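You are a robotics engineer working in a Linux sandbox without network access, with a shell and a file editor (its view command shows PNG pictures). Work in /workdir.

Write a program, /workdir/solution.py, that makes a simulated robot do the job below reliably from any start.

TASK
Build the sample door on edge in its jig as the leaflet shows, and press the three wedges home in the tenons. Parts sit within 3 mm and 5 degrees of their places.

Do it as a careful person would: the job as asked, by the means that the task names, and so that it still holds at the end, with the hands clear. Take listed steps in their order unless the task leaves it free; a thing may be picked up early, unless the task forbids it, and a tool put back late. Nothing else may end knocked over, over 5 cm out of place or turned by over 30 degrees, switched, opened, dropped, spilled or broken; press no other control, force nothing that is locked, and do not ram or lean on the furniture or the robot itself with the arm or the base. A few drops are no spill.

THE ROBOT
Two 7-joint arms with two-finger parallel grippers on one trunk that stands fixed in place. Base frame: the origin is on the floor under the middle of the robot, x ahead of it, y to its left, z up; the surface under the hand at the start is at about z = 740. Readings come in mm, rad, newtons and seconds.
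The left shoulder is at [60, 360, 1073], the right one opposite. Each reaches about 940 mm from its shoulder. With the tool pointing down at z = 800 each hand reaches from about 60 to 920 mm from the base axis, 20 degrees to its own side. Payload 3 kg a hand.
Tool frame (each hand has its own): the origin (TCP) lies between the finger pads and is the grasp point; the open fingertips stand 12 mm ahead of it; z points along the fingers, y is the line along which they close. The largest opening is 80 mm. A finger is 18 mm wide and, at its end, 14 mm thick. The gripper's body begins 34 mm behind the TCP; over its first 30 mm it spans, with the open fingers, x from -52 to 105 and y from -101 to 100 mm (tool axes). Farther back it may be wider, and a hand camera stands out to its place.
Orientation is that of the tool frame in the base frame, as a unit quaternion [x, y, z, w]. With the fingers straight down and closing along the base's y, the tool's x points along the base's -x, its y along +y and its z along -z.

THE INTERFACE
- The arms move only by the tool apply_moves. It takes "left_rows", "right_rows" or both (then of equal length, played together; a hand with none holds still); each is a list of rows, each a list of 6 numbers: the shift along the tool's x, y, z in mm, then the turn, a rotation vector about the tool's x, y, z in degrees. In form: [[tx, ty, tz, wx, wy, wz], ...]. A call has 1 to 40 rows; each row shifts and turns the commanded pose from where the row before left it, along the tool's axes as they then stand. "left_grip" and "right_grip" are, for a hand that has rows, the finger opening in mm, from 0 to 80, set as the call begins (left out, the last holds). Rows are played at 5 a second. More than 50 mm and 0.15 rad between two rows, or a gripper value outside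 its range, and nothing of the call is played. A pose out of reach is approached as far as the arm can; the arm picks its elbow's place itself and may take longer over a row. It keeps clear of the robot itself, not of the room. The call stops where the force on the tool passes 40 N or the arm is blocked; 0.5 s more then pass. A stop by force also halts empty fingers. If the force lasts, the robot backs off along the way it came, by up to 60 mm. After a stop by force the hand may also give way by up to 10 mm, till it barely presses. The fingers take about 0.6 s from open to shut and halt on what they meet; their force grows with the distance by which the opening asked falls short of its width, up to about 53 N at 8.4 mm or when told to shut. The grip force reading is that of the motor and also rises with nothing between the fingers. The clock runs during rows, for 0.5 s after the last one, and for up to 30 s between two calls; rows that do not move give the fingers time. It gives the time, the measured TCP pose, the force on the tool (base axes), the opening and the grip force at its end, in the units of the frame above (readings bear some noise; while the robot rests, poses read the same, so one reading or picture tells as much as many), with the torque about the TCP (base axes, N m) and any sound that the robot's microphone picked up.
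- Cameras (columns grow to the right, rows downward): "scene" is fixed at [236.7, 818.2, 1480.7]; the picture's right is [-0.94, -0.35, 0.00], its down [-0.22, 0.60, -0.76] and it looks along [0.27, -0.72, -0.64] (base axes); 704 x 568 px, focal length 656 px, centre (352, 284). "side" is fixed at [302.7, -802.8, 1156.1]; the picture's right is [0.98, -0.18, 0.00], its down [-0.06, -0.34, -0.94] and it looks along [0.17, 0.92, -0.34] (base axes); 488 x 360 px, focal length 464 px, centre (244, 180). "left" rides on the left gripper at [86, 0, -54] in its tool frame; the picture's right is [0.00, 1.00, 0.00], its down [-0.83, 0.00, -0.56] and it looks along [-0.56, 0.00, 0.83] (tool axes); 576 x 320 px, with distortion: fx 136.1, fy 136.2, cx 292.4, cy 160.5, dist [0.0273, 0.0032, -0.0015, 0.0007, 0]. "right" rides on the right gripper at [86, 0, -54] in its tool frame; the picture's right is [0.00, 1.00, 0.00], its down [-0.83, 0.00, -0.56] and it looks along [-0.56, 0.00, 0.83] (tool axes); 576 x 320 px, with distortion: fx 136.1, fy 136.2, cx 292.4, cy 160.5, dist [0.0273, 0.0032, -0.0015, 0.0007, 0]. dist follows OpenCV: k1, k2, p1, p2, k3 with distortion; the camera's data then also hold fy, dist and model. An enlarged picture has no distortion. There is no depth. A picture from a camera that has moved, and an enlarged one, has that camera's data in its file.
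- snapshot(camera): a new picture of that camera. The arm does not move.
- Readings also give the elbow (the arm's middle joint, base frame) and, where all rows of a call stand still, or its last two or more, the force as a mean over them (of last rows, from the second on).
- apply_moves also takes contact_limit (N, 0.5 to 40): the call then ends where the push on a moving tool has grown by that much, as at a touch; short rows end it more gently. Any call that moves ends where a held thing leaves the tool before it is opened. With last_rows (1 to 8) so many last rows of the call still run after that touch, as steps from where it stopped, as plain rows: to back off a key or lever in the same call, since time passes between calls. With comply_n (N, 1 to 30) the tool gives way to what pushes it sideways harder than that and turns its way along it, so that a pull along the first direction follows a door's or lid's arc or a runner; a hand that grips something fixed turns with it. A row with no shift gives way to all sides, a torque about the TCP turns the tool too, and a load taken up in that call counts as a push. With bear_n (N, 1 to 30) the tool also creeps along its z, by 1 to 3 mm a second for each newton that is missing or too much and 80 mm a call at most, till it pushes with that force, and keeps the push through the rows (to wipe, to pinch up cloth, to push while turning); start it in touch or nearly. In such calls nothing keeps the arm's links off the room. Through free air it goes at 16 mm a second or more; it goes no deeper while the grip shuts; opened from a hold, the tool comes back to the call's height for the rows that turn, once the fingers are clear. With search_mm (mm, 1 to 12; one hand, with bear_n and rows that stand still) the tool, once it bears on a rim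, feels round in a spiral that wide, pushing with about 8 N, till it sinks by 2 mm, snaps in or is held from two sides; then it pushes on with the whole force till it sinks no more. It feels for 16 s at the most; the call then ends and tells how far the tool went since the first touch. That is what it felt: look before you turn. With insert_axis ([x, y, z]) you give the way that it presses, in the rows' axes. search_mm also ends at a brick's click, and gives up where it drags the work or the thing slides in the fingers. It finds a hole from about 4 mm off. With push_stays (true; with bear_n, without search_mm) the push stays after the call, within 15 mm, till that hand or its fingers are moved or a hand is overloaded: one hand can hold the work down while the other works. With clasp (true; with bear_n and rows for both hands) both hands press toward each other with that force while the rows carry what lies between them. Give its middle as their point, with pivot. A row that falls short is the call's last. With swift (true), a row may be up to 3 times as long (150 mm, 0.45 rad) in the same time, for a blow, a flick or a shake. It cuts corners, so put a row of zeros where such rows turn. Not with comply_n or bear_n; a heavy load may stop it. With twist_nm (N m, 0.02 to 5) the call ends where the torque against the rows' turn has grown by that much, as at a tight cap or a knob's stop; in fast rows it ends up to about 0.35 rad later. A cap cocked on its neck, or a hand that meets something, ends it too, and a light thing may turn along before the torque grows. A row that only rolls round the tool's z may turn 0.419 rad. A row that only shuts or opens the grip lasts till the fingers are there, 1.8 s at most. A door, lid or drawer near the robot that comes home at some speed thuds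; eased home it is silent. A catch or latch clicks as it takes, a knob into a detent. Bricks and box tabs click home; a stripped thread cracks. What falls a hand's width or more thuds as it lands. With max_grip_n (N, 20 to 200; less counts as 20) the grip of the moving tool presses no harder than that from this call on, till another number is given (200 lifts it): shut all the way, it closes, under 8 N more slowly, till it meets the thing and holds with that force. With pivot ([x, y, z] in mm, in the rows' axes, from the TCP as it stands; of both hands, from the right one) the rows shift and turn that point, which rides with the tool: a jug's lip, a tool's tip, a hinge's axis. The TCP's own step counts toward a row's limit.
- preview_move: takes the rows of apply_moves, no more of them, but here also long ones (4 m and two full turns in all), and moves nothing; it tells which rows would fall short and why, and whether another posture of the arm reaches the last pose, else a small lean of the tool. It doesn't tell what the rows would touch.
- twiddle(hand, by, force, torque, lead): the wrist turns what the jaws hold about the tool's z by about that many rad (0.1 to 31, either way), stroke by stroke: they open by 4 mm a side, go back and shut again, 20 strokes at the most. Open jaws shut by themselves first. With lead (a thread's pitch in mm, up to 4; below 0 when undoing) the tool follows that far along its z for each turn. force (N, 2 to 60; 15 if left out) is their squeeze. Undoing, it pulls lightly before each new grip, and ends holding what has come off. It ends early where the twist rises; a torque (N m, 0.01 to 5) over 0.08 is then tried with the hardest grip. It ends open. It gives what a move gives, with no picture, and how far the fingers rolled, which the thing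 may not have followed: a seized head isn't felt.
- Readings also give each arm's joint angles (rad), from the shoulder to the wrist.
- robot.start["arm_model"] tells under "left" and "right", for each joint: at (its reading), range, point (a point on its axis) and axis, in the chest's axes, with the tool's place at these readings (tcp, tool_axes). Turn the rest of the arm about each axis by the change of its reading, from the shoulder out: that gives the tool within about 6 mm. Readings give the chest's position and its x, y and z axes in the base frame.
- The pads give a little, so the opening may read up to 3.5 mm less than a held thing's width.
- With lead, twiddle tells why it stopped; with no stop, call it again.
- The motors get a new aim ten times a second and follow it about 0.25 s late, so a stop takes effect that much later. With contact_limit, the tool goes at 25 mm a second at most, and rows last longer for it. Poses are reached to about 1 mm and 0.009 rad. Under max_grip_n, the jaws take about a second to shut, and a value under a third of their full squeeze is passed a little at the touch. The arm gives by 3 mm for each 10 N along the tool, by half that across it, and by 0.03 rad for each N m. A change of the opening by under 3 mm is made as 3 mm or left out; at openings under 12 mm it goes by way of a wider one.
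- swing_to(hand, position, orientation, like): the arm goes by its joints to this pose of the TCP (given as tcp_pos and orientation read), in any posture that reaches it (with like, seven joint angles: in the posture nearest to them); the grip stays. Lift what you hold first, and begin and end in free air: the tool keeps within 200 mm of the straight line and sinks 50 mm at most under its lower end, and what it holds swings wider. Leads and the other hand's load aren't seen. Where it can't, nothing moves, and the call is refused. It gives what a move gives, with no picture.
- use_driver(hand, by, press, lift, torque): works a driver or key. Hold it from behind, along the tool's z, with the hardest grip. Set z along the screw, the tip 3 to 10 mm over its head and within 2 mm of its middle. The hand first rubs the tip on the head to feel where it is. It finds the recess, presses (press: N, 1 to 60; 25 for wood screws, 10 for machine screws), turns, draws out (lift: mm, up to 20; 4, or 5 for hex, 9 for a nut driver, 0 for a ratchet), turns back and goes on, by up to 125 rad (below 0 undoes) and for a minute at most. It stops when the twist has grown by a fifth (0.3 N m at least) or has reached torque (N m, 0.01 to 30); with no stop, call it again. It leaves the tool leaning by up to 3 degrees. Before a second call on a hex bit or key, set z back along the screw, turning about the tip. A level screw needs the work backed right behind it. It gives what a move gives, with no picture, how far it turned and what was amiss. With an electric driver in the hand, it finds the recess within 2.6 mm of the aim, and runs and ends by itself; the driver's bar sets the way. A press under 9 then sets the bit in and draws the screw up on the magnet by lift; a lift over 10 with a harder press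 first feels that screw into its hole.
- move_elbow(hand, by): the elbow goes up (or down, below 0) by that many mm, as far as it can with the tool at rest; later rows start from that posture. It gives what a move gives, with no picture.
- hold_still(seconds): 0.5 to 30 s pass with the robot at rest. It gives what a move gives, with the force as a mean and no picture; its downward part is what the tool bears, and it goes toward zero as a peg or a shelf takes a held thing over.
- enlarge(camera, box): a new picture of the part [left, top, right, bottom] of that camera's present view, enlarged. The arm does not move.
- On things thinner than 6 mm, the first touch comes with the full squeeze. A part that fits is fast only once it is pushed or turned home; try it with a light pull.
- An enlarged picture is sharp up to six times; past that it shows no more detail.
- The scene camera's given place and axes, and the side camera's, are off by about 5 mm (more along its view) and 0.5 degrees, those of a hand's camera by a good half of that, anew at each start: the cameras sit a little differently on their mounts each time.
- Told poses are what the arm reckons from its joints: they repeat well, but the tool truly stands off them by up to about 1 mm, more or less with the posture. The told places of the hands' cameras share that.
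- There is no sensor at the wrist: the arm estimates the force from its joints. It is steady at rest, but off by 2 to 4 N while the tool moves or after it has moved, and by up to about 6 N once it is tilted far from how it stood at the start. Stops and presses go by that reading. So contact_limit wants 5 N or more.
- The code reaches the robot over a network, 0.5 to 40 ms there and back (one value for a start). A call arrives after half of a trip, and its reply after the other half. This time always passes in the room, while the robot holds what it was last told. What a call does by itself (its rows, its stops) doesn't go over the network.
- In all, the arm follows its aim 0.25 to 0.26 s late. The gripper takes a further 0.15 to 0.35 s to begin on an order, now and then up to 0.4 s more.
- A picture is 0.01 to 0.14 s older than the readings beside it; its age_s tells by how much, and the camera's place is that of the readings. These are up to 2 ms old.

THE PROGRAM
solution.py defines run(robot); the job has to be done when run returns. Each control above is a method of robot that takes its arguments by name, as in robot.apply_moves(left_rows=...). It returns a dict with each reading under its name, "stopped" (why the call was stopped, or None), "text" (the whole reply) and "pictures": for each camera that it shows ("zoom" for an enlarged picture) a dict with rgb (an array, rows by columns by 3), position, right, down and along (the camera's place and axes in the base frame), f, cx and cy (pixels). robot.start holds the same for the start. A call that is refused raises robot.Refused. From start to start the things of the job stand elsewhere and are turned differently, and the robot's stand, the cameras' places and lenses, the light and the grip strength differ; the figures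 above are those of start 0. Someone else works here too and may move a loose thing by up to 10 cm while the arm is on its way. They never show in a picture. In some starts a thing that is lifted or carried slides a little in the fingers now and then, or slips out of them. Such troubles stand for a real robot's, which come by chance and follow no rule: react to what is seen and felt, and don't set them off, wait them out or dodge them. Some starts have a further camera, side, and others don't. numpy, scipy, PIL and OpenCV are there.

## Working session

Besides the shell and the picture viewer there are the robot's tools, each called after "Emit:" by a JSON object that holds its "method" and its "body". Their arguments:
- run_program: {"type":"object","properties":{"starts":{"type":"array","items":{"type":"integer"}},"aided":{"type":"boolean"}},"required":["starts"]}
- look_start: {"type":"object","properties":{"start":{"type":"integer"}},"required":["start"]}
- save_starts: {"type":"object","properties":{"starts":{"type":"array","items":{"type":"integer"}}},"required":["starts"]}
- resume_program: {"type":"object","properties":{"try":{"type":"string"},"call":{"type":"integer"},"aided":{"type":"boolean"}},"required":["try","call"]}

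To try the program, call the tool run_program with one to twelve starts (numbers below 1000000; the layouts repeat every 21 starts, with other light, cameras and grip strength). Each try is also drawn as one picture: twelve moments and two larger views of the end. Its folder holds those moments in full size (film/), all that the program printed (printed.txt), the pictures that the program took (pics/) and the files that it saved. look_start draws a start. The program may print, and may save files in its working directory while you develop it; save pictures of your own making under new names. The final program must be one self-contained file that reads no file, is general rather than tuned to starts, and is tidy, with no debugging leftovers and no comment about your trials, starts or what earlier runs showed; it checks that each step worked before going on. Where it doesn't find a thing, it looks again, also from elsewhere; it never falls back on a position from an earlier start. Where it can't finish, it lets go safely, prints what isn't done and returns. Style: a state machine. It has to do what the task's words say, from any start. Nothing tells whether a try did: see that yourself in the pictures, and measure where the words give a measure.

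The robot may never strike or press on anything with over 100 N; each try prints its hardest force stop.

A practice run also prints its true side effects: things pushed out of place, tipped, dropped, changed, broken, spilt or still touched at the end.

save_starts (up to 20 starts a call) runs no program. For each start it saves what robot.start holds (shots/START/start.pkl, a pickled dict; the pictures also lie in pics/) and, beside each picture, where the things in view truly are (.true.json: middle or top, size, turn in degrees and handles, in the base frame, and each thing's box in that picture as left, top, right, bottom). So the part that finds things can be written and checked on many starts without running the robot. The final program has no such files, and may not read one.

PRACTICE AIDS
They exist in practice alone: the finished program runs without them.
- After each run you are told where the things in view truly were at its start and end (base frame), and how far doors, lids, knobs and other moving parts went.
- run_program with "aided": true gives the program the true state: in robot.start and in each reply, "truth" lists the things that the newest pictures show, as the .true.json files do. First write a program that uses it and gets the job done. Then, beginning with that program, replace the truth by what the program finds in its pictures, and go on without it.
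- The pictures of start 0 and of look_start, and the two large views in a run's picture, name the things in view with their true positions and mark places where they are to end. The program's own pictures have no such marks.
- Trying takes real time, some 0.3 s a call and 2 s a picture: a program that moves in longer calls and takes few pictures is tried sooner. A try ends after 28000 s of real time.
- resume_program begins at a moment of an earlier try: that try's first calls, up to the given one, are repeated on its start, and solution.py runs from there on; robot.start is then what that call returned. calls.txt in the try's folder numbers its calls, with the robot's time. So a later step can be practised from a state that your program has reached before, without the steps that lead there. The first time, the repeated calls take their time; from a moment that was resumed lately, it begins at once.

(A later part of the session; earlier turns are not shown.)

```bash
cd /workdir && ls && wc -l src/*
```

```text
build.sh
core.py
data
dev
pics
runs
shots
solution.py
src
start0
    18 src/00_head.py
   247 src/10_geometry.py
   108 src/20_models.py
   243 src/30_vision.py
   162 src/40_arm.py
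   299 src/50_finding.py
    87 src/55_grasps.py
   234 src/60_cell.py
   385 src/70_hands.py
   193 src/80_door.py
   248 src/90_job.py
  2224 total
```

```bash
cd /workdir && cat src/00_head* src/10_geometry* src/20_models*
```

```text
"""Build the sample door on edge in its jig and press the three wedges home.

The parts are known solids.  They are found by carving a voxel volume out of hand-camera
pictures and are then placed exactly by fitting their edges.  A state machine follows the
leaflet: hinge stile, three rails, red, white and red boards, lock stile, wedges.

Units are mm and rad unless a name says degrees.  Poses are 4 x 4 matrices; a twist is a
shift followed by a rotation vector.
"""
import functools
import itertools

import cv2
import numpy as np
from scipy import ndimage
from scipy.spatial import ConvexHull
from scipy.spatial.transform import Rotation


# ---------------------------------------------------------------- poses and solids

X, Y, Z = np.eye(3)


def unit(v):
    v = np.asarray(v, float)
    return v / np.maximum(np.linalg.norm(v, axis=-1, keepdims=True), 1e-12)


def frame(axes=None, place=(0, 0, 0)):
    pose = np.eye(4)
    if axes is not None:
        pose[:3, :3] = axes
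    pose[:3, 3] = place
    return pose


def shift(x=0.0, y=0.0, z=0.0):
    return frame(None, (x, y, z))


def rotation(vector):
    return cv2.Rodrigues(np.array(vector, float))[0]


def rotation_vector(axes):
    return Rotation.from_matrix(axes).as_rotvec()


def turn(axis, degrees):
    return frame(rotation(np.asarray(axis) * np.radians(degrees)))


def inverse(pose):
    return np.linalg.inv(pose)


def moved(pose, points):
    return np.asarray(points, float) @ pose[:3, :3].T + pose[:3, 3]


def offset(poses, vectors):
    """The pose, or stack of poses, shifted by these vectors."""
    poses = np.array(poses, float)
    poses[..., :3, 3] += vectors
    return poses


def raised(poses, height):
    return offset(poses, np.multiply.outer(height, Z))


def from_twist(twist):
    return frame(rotation(twist[3:]), twist[:3])


def to_twist(pose):
    return np.r_[pose[:3, 3], rotation_vector(pose[:3, :3])]


def adjoint(pose):
    """Maps a small twist in the pose's own axes to one about the base's origin."""
    out = np.zeros((6, 6))
    out[:3, :3] = out[3:, 3:] = pose[:3, :3]
    out[:3, 3:] = np.cross(pose[:3, 3], pose[:3, :3].T).T
    return out


def apart(a, b):
    """Distance in mm and angle in degrees between two poses."""
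    cosine = (np.trace(a[:3, :3].T @ b[:3, :3]) - 1) / 2
    return np.linalg.norm(a[:3, 3] - b[:3, 3]), np.degrees(np.arccos(np.clip(cosine, -1, 1)))


def between(a, b, step, degrees, count=1):
    """Poses along the straight way from a (left out) to b, at least count of them."""
    distance, angle = apart(a, b)
    count = int(max(count, np.ceil(distance / step), np.ceil(angle / degrees)))
    spin = rotation_vector(a[:3, :3].T @ b[:3, :3])
    return [frame(a[:3, :3] @ rotation(spin * t), a[:3, 3] + (b[:3, 3] - a[:3, 3]) * t)
            for t in np.arange(1, count + 1) / count]


def block(x0, x1, y0, y1, z0, z1):
    return np.array(list(itertools.product((x0, x1), (y0, y1), (z0, z1))), float)


def loft(*levels):
    """Corners of stacked rectangles, each given as z, x0, x1, half its depth in y."""
    return np.array([(x, y, z) for z, x0, x1, half in levels
                     for x in (x0, x1) for y in (-half, half)], float)


def mirrored(pieces, axis):
    flip = np.where(np.arange(3) == axis, -1, 1)
    return list(pieces) + [piece * flip for piece in pieces]


def as_box(corners, pose=None):
    """A box as one row: middle, half sizes, axes."""
    pose = np.eye(4) if pose is None else pose
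    low, high = corners.min(0), corners.max(0)
    return np.r_[moved(pose, (low + high) / 2), (high - low) / 2, pose[:3, :3].ravel()]


def moved_boxes(pose, boxes):
    """The boxes as seen from outside the pose; for a stack of poses, a stack of such sets."""
    axes, place = pose[..., None, :3, :3], pose[..., None, :3, 3]
    middles = (axes @ boxes[..., :3, None])[..., 0] + place
    turned = (axes @ boxes[..., 6:].reshape(*boxes.shape[:-1], 3, 3)).reshape(*middles.shape[:-1], 9)
    return np.concatenate([middles, np.broadcast_to(boxes[..., 3:6], middles.shape), turned], -1)


def rod_box(a, b, radius):
    """A box round the line from a to b; for rows of points, rows of boxes."""
    along = unit(b - a)
    side = unit(np.cross(along, np.where(np.abs(along[..., 2:]) < 0.9, Z, X)))
    halves = np.linalg.norm(b - a, axis=-1, keepdims=True) / 2 * Z + (radius, radius, 0)
    axes = np.stack([side, np.cross(along, side), along], -1).reshape(*along.shape[:-1], 9)
    return np.concatenate([(a + b) / 2, halves, axes], -1)


def box_gaps(first, second, far=60.0):
    """Lower bounds of the gaps between two sets of boxes, up to far; below 0 they overlap."""
    gaps = np.full((len(first), len(second)), far)
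    axes_a, axes_b = first[:, 6:].reshape(-1, 3, 3), second[:, 6:].reshape(-1, 3, 3)
    reach_a = np.einsum("nij,nj->ni", np.abs(axes_a), first[:, 3:6])
    reach_b = np.einsum("nij,nj->ni", np.abs(axes_b), second[:, 3:6])
    near = True
    for k in range(3):
        near = near & (np.abs(second[:, k] - first[:, k, None]) < reach_a[:, k, None] + (reach_b[:, k] + far))
    i, j = np.nonzero(near)
    if len(i):
        back = axes_a[i].transpose(0, 2, 1)
        rel, t = back @ axes_b[j], (back @ (second[j, :3] - first[i, :3])[..., None])[..., 0]
        mag, a, b = np.abs(rel), first[i, 3:6], second[j, 3:6]
        face_a = np.abs(t) - a - (mag @ b[..., None])[..., 0]
        face_b = np.abs((t[:, None] @ rel)[:, 0]) - b - (a[:, None] @ mag)[:, 0]
        u, v = [1, 2, 0], [2, 0, 1]
        edge = (np.abs(t[:, v, None] * rel[:, u] - t[:, u, None] * rel[:, v])
                - a[:, u, None] * mag[:, v] - a[:, v, None] * mag[:, u]
                - b[:, None, u] * mag[:, :, v] - b[:, None, v] * mag[:, :, u])
        length = np.sqrt(np.maximum(1 - rel ** 2, 1e-9))
        edge = np.where(length > 0.05, edge / length, -1e9).reshape(-1, 9)
        gaps[i, j] = np.minimum(far, functools.reduce(np.maximum, [*face_a.T, *face_b.T, *edge.T]))
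    return gaps


def least_gaps(sets, obstacles, far=60.0):
    """For each set in a stack of sets of boxes, its least gap to the obstacles."""
    parts = np.array_split(sets, 1 + sets[..., 0].size // 3000)
    gaps = [box_gaps(part.reshape(-1, 15), obstacles, far).min(1, initial=far) for part in parts]
    return np.concatenate(gaps).reshape(sets.shape[:2]).min(1, initial=far)


def rays_into_boxes(origin, rays, boxes):
    """How far each ray goes until it enters one of the boxes."""
    if not len(boxes):
        return np.full(len(rays), np.inf)
    axes = boxes[:, 6:].reshape(-1, 3, 3)
    start = np.einsum("ki,kij->jk", origin - boxes[:, :3], axes)
    enter, leave = -np.inf, np.inf
    for j in range(3):
        rate = axes[:, :, j] @ rays.T
        rate = 1 / np.where(np.abs(rate) < 1e-9, 1e-9, rate)
        middle, spread = -start[j, :, None] * rate, boxes[:, 3 + j, None] * np.abs(rate)
        enter, leave = np.maximum(enter, middle - spread), np.minimum(leave, middle + spread)
    return np.where((enter < leave) & (enter > 0), enter, np.inf).min(0)


class Shape:
    """A solid made of convex pieces, with points along its edges and boxes round it."""

    def __init__(self, pieces, colour, boxes=None, lines=(), spacing=5.0):
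        self.pieces, self.colour = pieces, colour
        corners = np.vstack(pieces)
        self.low, self.high = corners.min(0), corners.max(0)
        self.length_axis = np.eye(3)[(self.high - self.low).argmax()]
        self.corners = block(*np.column_stack([self.low, self.high]).ravel())
        self.boxes = np.array([as_box(corners)] if boxes is None else boxes)
        faces, segments = zip(*map(self.faces_and_edges, pieces))
        most = max(map(len, faces))
        self.planes = np.array([np.vstack([f] + [f[:1]] * (most - len(f))) for f in faces])
        points, tangents = self.along_edges(sum(segments, []), spacing)
        keep = self.on_crease(points, tangents)
        self.points, self.tangents = points[keep], tangents[keep]
        if len(lines):
            points, tangents = self.along_edges(np.asarray(lines, float), spacing)
            self.points = np.vstack([self.points, points])
            self.tangents = np.vstack([self.tangents, tangents])
        half_turns = [np.eye(4)] + [turn(axis, 180) for axis in (Z, X, Y)]
        self.symmetries = [pose for pose in half_turns if np.abs(self.outside(moved(pose, self.points))).max() < 0.1]
        self.flips = []
        for pose in half_turns:
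            if not any(np.allclose(pose, flip @ same) for flip in self.flips for same in self.symmetries):
                self.flips.append(pose)

    @staticmethod
    def faces_and_edges(corners):
        hull = ConvexHull(corners)
        edges = [corners[sorted(set(hull.simplices[i]) & set(hull.simplices[j]))]
                 for i, near in enumerate(hull.neighbors) for j in near
                 if i < j and hull.equations[i, :3] @ hull.equations[j, :3] < 0.999]
        return np.unique(hull.equations.round(6), axis=0), edges

    @staticmethod
    def along_edges(segments, spacing):
        points, tangents = [], []
        for a, b in segments:
            length = np.linalg.norm(b - a)
            if length > 2.5:
                count = int(max(length / spacing, min(length / 2, 8), 1))
                points.append(a + np.outer((np.arange(count) + 0.5) / count, b - a))
                tangents.append(np.tile((b - a) / length, (count, 1)))
        points, tangents = np.vstack(points), np.vstack(tangents)
        first = np.sort(np.unique(points.round(1), axis=0, return_index=True)[1])
        return points[first], tangents[first]

    def on_crease(self, points, tangents):
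        """True where the solid does not simply lie on one side of the point, or all round it."""
        u = unit(np.cross(tangents, (0.31, 0.57, 0.76)))
        v = np.cross(tangents, u)
        count = sum(self.outside(points + 0.2 * (np.cos(a) * u + np.sin(a) * v)) < 0
                    for a in np.arange(24) * np.pi / 12)
        return (np.abs(count - 12) > 1) & (count < 23)

    def lattice(self, margin):
        """Points that fill the shape's boxes, grown by the margin."""
        return np.array([box[:3] + point for box in self.boxes for point in itertools.product(
            *(np.linspace(-half, half, 2 + int(half / 9)) for half in box[3:6] + margin))])

    def outside(self, points):
        """Roughly how far the points lie outside the solid; below 0 they are inside."""
        return (self.planes[..., :3] @ points.T + self.planes[..., 3:]).max(1).min(0)

    def cast(self, origin, rays):
        """How far each ray goes until it enters the solid."""
        rate = (self.planes[..., :3] @ rays.T).astype(np.float32)
        height = (self.planes[..., :3] @ origin + self.planes[..., 3]).astype(np.float32)
        rate[rate == 0] = 1e-9
        way = -height[..., None] / rate
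        enter = np.where(rate < 0, way, 0).max(1)
        leave = np.where(rate > 0, way, np.inf).min(1)
        return np.where(enter < leave, enter, np.inf).min(0)


# ---------------------------------------------------------------- the kit, the bench and the hand
# A part's x runs along the door, its y through the door and its z upward, as it sits when built.

PITCH, SLOT, GROOVE = 132.0, 4.9, 6.0       # between rails; half width and depth of the grooves
JIG_FLOOR, STILE_HALF = 8.0, 18.0
RAIL_HALF, SHOULDER_LOW, SHOULDER_HIGH, FORK_DEPTH = 88.5, -69.5, 50.5, 18.0
BOARD_HALF, WEDGE_HALF = 21.7, 19.0


def family(name):
    return name.split()[-1]


def jig_shape():
    walls = mirrored(mirrored([block(45, 180, 11.5, 40, JIG_FLOOR, 26)], 1)
                     + [block(160.7, 180, -11.5, 11.5, JIG_FLOOR, 26)], 0)
    pieces = [block(-180, 180, -40, 40, 0, JIG_FLOOR)] + walls
    return Shape(pieces, "grey", [as_box(piece) for piece in pieces], spacing=7)


def stand_shape(half_x, half_y, height, slots=()):
    rims = [[(x + a * 5, b * 11.6, height), (x + c * 5, d * 11.6, height)] for x in slots
            for a, b, c, d in ((-1, -1, 1, -1), (1, -1, 1, 1), (1, 1, -1, 1), (-1, 1, -1, -1))]
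    return Shape([block(-half_x, half_x, -half_y, half_y, 0, height)], "grey", lines=rims, spacing=7)


def stile_shape(through):
    """The hinge stile is grooved on top; the lock stile underneath, and its mortises go through."""
    low, high = (GROOVE - 18, 18) if through else (-18, 18 - GROOVE)
    core = [block(11.5, PITCH - 11.5, -SLOT, SLOT, low, high),
            block(PITCH + 11.5, 144.4, -SLOT, SLOT, low, high), block(144.4, 160, -SLOT, SLOT, -18, 18)]
    floor = [] if through else [block(-160, 160, -SLOT, SLOT, -18, -3)]
    cheeks = mirrored([block(-160, 160, SLOT, 11, -18, 18)], 1)
    return Shape(cheeks + mirrored(core, 0) + floor, "wood", spacing=7)


def rail_shape(both_grooves):
    """An end rail is grooved on its +x side, the lock rail on both sides."""
    root = RAIL_HALF - FORK_DEPTH
    pieces = mirrored([block(-18, 18, SLOT, 11, SHOULDER_LOW, SHOULDER_HIGH)], 1) + [
        block(-18 + GROOVE * both_grooves, 18 - GROOVE, -SLOT, SLOT, SHOULDER_LOW, SHOULDER_HIGH),
        loft((SHOULDER_LOW, -11, 11, 4.5), (-85.5, -11, 11, 4.5), (-RAIL_HALF, -9.2, 9.2, 4.5)),
        block(-11, 11, -4.5, 4.5, SHOULDER_HIGH, root)]
    pieces += mirrored([loft((root, 2.2, 11, 4.5), (84.6, 4.2, 11, 4.5), (RAIL_HALF, 4.75, 9, 4.5))], 0)
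    boxes = [as_box(block(-18, 18, -11, 11, SHOULDER_LOW, SHOULDER_HIGH)),
             as_box(block(-11, 11, -4.5, 4.5, -RAIL_HALF, RAIL_HALF))]
    return Shape(pieces, "wood", boxes)


def board_shape(colour):
    face = block(-51.2, 51.2, -4.5, 4.5, 2.3 - BOARD_HALF, BOARD_HALF - 2.3)
    return Shape([np.vstack([face, block(-53.4, 53.4, -2.3, 2.3, -BOARD_HALF, BOARD_HALF)])], colour)


def wedge_shape():
    return Shape([loft((-WEDGE_HALF, -2.2, 2.2, 3.6), (-17.7, -2.5, 2.5, 4.3), (17.4, -6.85, 6.85, 4.3),
                       (WEDGE_HALF, -6.25, 6.25, 3.8))], "brown", spacing=3)


def leaflet_shape():
    """The leaning sheet and its prop; the origin is the middle of its foot, x leads away from the reader."""
    run, rise, depth, half = 151.0, 265.0, 193.0, 210.0
    sheet = np.array([(x + dx, y, z) for x, z in ((0, 0), (run, rise)) for dx in (0, 1) for y in (-half, half)])
    lean = turn(Y, np.degrees(np.arctan2(run, rise)))
    boxes = [as_box(block(0, 12, -half, half, 0, np.hypot(run, rise)), lean),
             as_box(block(20, depth, -half, half, 0, 4)),
             as_box(block(run - 60, depth - 25, -half, half, 0, 110)),
             as_box(block(run - 20, run + 35, -half, half, 110, 220))]
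    return Shape([sheet], "white", boxes, spacing=10)


SHAPES = {"hinge stile": stile_shape(False), "lock stile": stile_shape(True),
          "end rail": rail_shape(False), "lock rail": rail_shape(True),
          "red board": board_shape("red"), "white board": board_shape("white"),
          "wedge": wedge_shape(),
          "jig": jig_shape(), "rail stand": stand_shape(130, 58, 24, (-35, 35, 105)),
          "wedge stand": stand_shape(75, 25, 16), "board rack": stand_shape(131, 68, 16),
          "leaflet": leaflet_shape()}

# The fixtures are screwed to the bench.  Its frame lies under the jig's middle, x across the jig.
BENCH_HEIGHT = 740.0
FIXTURES = {"jig": turn(Z, 90), "rail stand": shift(-45, 290), "wedge stand": shift(-40, 405),
            "board rack": shift(-45, -300)}
BENCH_TOP = block(-255, 345, -1500, 480, -40, 0)
SURROUNDINGS = np.array([as_box(BENCH_TOP), as_box(block(375, 500, -1500, 1500, -700, 1500)),
                         as_box(block(-255, 345, -1500, -530, 0, 35)),
                         as_box(block(110, 345, -1500, -640, 0, 280)),
                         as_box(block(-255, 500, 720, 1500, -700, 1500))])
WORK_AREA = block(-345, 375, -530, 560, 0, 0)
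RACK_SLOTS = [shift(44 * i - 110, 0, 5 + BOARD_HALF) @ turn(Z, 90) for i in range(6)]
WEDGE_SLOTS = [shift(48 * i - 48, 0, 4 + WEDGE_HALF) @ turn(Z, 90) for i in range(3)]

# The hand in its tool frame: body, flange, wrist, side box, camera and the camera's stalk.
HAND_BODY = np.array([as_box(block(-21, 21, -103, 103, -110, -34)), as_box(block(-33, 33, -33, 33, -110, -91)),
                      as_box(block(-46, 46, -103, 103, -155, -109)), as_box(block(-50, 50, -50, 50, -295, -155)),
                      as_box(block(-54, -27, -17, 17, -85, -45)),
                      as_box(block(-13.5, 13.5, -14, 14, -14, 13), shift(92.5, 0, -66) @ turn(Y, -34)),
                      rod_box(np.array([85.0, 0, -72]), np.array([25.0, 0, -99]), 7)])
FINGERS = np.array([as_box(piece) for piece in mirrored(
    [block(-9.3, 9.3, 0, 14.7, -6, 12), block(-10, 10, 7, 20, -16, -6), block(-11, 11, 10, 26.5, -34, -16)], 1)])


def hand_boxes(opening):
    """Boxes round the hand at that opening; for several openings, a stack of such sets."""
    boxes = np.tile(np.vstack([FINGERS, HAND_BODY]), (*np.shape(opening), 1, 1))
    boxes[..., :len(FINGERS), 1] += np.multiply.outer(opening, np.sign(FINGERS[:, 1]) / 2)
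    return boxes
```

```bash
cd /workdir && cat src/30_vision*
```

```text
# ---------------------------------------------------------------- pictures and edge fitting

# Middle and half range of each colour, as warmth log(r / b) and greenness log(g / sqrt(r b)).
COLOURS = {"green": (0.0, 0.25, 0.22, 0.12), "grey": (0.0, 0.0, 0.25, 0.09),
           "wood": (1.15, 0.13, 0.75, 0.17), "red": (0.85, -0.2, 0.45, 0.13),
           "brown": (0.65, -0.06, 0.38, 0.1), "white": (0.1, 0.01, 0.22, 0.08)}
BENCH_GREENNESS = 0.19
ARM_ERROR = np.array([0.6, 0.6, 0.6, 0.0012, 0.0012, 0.0012])
MOUNT_ERROR = np.array([3.0, 3.0, 3.0, 0.006, 0.006, 0.006])
FREE = np.array([30.0, 30.0, 30.0, 0.3, 0.3, 0.3])


class Posed:
    """Anything with a pose that a fit may change."""

    def __init__(self, pose=None):
        self.pose = np.eye(4) if pose is None else pose


class Thing(Posed):
    def __init__(self, name, shape, pose=None):
        super().__init__(pose)
        self.name, self.shape = name, shape
        self.loose = False                      # a part that is not yet in the door
        self.sure = family(name) != "rail"      # its kind is beyond doubt
        self.failures = {}                      # failed grasps, by arm

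    def boxes(self, pose=None):
        return moved_boxes(self.pose if pose is None else pose, self.shape.boxes)

    def cast(self, origin, rays):
        """How far each ray goes until it enters the thing."""
        way = rays_into_boxes(origin, rays, self.boxes())
        near = np.isfinite(way)
        if near.any():
            way[near] = self.shape.cast(moved(inverse(self.pose), origin), rays[near] @ self.pose[:3, :3])
        return way


def tints(rgb):
    """Warmth, greenness and brightness of each pixel."""
    r, g, b = np.moveaxis(np.log(cv2.GaussianBlur(rgb.astype(np.float32), (0, 0), 0.8) + 2), -1, 0)
    return r - b, g - (r + b) / 2, np.exp(g)


class Camera(Posed):
    """A camera's lens and colour cast and, as its pose, the error of its mount."""

    def __init__(self, name, picture):
        super().__init__()
        self.name, self.cast, self.light = name, (0.0, 0.0), 90.0
        self.size = np.array(picture["rgb"].shape[1::-1])
        self.lens = np.array([[picture["f"], 0, picture["cx"]],
                              [0, picture.get("fy", picture["f"]), picture["cy"]], [0, 0, 1]], float)
        self.distortion = np.array(picture.get("dist", np.zeros(5)), float)
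        self.balance([picture["rgb"]])

    def balance(self, pictures):
        """Take the green bench as the measure of colour and brightness."""
        warmth, green, light = np.hstack([np.reshape(tints(rgb), (3, -1)) for rgb in pictures])
        bench = (green > 0.12) & (np.abs(warmth) < 0.35) & (light > 30)
        if bench.mean() > 0.02:
            self.cast = np.median(warmth[bench]), np.median(green[bench]) - BENCH_GREENNESS
            self.light = np.median(light[bench])

    def pixels(self, local):
        """Where points, given in the camera's frame, lie in its whole picture."""
        slopes = np.clip(local[:, :2] / np.maximum(local[:, 2:], 1), -3, 3)
        return cv2.projectPoints(np.column_stack([slopes, np.ones(len(local))]), np.zeros(3), np.zeros(3),
                                 self.lens, self.distortion)[0][:, 0]


class View:
    """An enlarged picture.  Its station is the arm's error, shared by pictures from one place."""

    def __init__(self, picture, camera, station, blockers):
        axes = np.column_stack([picture["right"], picture["down"], picture["along"]])
        self.told = frame(Rotation.from_matrix(axes).as_matrix(), picture["position"])
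        self.camera, self.station, self.blockers = camera, station, blockers
        self.f, self.centre = picture["f"], np.array([picture["cx"], picture["cy"]]) - 0.5
        self.rgb = np.asarray(picture["rgb"])
        self.size = np.array(self.rgb.shape[1::-1])
        self.masks = {}

    @property
    def pose(self):
        return self.told @ self.station.pose @ self.camera.pose

    def project(self, points):
        local = moved(inverse(self.pose), points)
        depth = local[..., 2]
        return local[..., :2] / np.maximum(depth, 1)[..., None] * self.f + self.centre, depth

    def holds(self, pixels, depth, margin=0):
        return (depth > 25) & (pixels >= margin).all(-1) & (pixels < self.size - 1 - margin).all(-1)

    def rays(self, pixels):
        local = np.column_stack([(pixels - self.centre) / self.f, np.ones(len(pixels))])
        return unit(local) @ self.pose[:3, :3].T

    def mask(self, colour):
        """Per pixel: 2 where it has that colour, 0 where not, 1 where it is too dark to tell."""
        if colour not in self.masks:
            warmth, green, light = tints(self.rgb)
            w, g, w_range, g_range = COLOURS[colour]
            has = ((np.abs(warmth - self.camera.cast[0] - w) < w_range)
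                   & (np.abs(green - self.camera.cast[1] - g) < g_range))
            if colour == "white":
                has &= light > 1.25 * self.camera.light
            self.masks[colour] = np.where(has, 2, self.rgb.max(2) < 28).astype(np.uint8)
        return self.masks[colour]

    def coloured(self, colour, pixels):
        at = np.clip(np.rint(pixels), 0, self.size - 1).astype(int)
        return self.mask(colour)[at[..., 1], at[..., 0]] / 2

    def unhidden(self, points, others):
        """True where neither the robot nor one of the other things hides the point."""
        eye = self.pose[:3, 3]
        rays, way = unit(points - eye), np.linalg.norm(points - eye, axis=1)
        clear = rays_into_boxes(eye, rays, self.blockers) > way
        for other in others:
            clear &= other.cast(eye, rays) > way - 1.0
        return clear


class Track:
    """The picture's edges that lie within reach (mm) of a thing's visible edges."""

    PEAKS = 5

    def __init__(self, view, thing, others, reach):
        self.view, self.thing = view, thing
        shape, eye = thing.shape, view.pose[:3, 3]
        points = moved(thing.pose, shape.points)
        pixels, depth = view.project(points)
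        along = view.project(points + shape.tangents @ thing.pose[:3, :3].T)[0] - pixels
        scale = view.f / np.maximum(depth, 1)
        keep = np.flatnonzero(view.holds(pixels, depth, 4) & (np.linalg.norm(along, axis=1) > 0.25 * scale))
        if len(keep):
            way = np.linalg.norm(points[keep] - eye, axis=1)
            keep = keep[thing.cast(eye, unit(points[keep] - eye)) > way - 0.4]
        if len(keep):
            keep = keep[view.unhidden(points[keep], [other for other in others if other is not thing])]
        self.count = len(keep)
        if self.count:
            self.points, self.start, self.scale = shape.points[keep], pixels[keep], scale[keep]
            along = unit(along[keep])
            self.normal = along[:, ::-1] * (1, -1)
            self.offsets, self.strength = self.find_peaks(along, reach)
            self.weigh_outline()

    def find_peaks(self, along, reach):
        half = int(np.clip(reach * np.median(self.scale), 3, 45)) + 2
        steps = np.arange(-half, half + 1)
        line = self.start[:, None] + steps[:, None] * self.normal[:, None]
        profile = sum(cv2.remap(self.view.rgb, (line + k * along[:, None]).astype(np.float32), None,
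                                cv2.INTER_LINEAR, borderMode=cv2.BORDER_REPLICATE).astype(np.float32)
                      for k in (-2, -1, 0, 1, 2)) / 5
        slope = np.linalg.norm(profile[:, 2:] - profile[:, :-2], axis=2)
        light = np.linalg.norm(profile[:, 2:] + profile[:, :-2], axis=2) / 2
        before, here, after = slope[:, :-2], slope[:, 1:-1], slope[:, 2:]
        contrast = np.where((here > before) & (here >= after), here / (light[:, 1:-1] + 40), 0)
        offsets = steps[2:-2] + 0.5 * (before - after) / np.minimum(before - 2 * here + after, -1e-6)
        best = np.argsort(-contrast, axis=1)[:, :self.PEAKS]
        contrast = np.take_along_axis(contrast, best, 1)
        offsets = np.clip(np.take_along_axis(offsets, best, 1), -half, half)
        return offsets, contrast ** 2 / (contrast ** 2 + 0.07 ** 2)

    def weigh_outline(self):
        """An edge counts for less where the thing's colour is missing on its side of it."""
        view, eye = self.view, self.view.pose[:3, 3]
        found = self.start[:, None] + self.offsets[..., None] * self.normal[:, None]
        for side in (-2.5, 2.5):
            solid = np.isfinite(self.thing.cast(eye, view.rays(self.start + side * self.normal)))
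            has = view.coloured(self.thing.shape.colour, found + side * self.normal[:, None])
            self.strength = self.strength * np.where(solid[:, None], 0.3 + 0.7 * has, 1)

    def misses(self):
        """Pixels from the thing's edges, as they now lie, to the edges that were found."""
        now = self.view.project(moved(self.thing.pose, self.points))[0]
        return self.offsets - ((now - self.start) * self.normal).sum(1)[:, None]

    def support(self):
        """From 0 to 1 for each edge point: how well the picture bears it out."""
        width = np.hypot(0.8, 0.4 * self.scale)[:, None]
        return (self.strength * np.exp(-0.5 * (self.misses() / width) ** 2)).max(1)

    def equations(self, blur):
        """Rates of the misses for a twist of the thing about the origin, the misses, their weights."""
        camera, points = self.view.pose, moved(self.thing.pose, self.points)
        local = moved(inverse(camera), points)
        rate = np.column_stack([self.normal, -(self.normal * local[:, :2]).sum(1) / local[:, 2]])
        rate = rate * (self.view.f / local[:, 2:]) @ camera[:3, :3].T
        misses, width = self.misses(), np.hypot(0.7, blur * self.scale)
        votes = self.strength * np.exp(-0.5 * (misses / width[:, None]) ** 2)
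        total = votes.sum(1)
        miss = (votes * misses).sum(1) / np.maximum(total, 1e-9)
        weight = total / (total + 0.15) / (6 * (0.5 + (max(blur, 0.3) * self.scale) ** 2))
        return np.hstack([rate, np.cross(points, rate)]), miss, weight


def fit(views, things, priors, others=(), reaches=(5.0, 1.5)):
    """Move whatever has a prior, {posed: (pose, spread)}, until the things' edges match the views.

    Things, cameras and stations may have priors.  Returns the tracks and each one's covariance.
    """
    slots = {posed: slice(6 * i, 6 * i + 6) for i, posed in enumerate(priors)}
    hiding = list(things) + [other for other in others if other not in things]
    for reach in reaches:
        tracks = [Track(view, thing, hiding, reach) for view in views for thing in things]
        tracks = [track for track in tracks if track.count]
        for blur in np.geomspace(0.6 * reach, max(0.12 * reach, 0.2), 7):
            normal, right = np.zeros((6 * len(slots),) * 2), np.zeros(6 * len(slots))
            for posed, (pose, spread) in priors.items():
                normal[slots[posed], slots[posed]] += np.diag(spread ** -2.0)
                right[slots[posed]] += to_twist(inverse(posed.pose) @ pose) / spread ** 2
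            for track in tracks:
                view = track.view
                rates, miss, weight = track.equations(blur)
                square, pull = rates.T @ (rates * weight[:, None]), rates.T @ (miss * weight)
                parts = [(slots[posed], sign * adjoint(pose)) for posed, sign, pose in (
                    (track.thing, 1, track.thing.pose), (view.camera, -1, view.pose),
                    (view.station, -1, view.told @ view.station.pose)) if posed in slots]
                for rows, a in parts:
                    right[rows] += a.T @ pull
                    for columns, b in parts:
                        normal[rows, columns] += a.T @ square @ b
            step = np.linalg.solve(normal, right)
            for posed, slot in slots.items():
                posed.pose = posed.pose @ from_twist(step[slot])
    covariance = np.linalg.inv(normal)
    return tracks, {posed: covariance[slot, slot] for posed, slot in slots.items()}


def supports(tracks, thing):
    return np.concatenate([track.support() for track in tracks if track.thing is thing] + [np.zeros(0)])


def station_priors(views):
    return {view.station: (np.eye(4), ARM_ERROR) for view in views}
```

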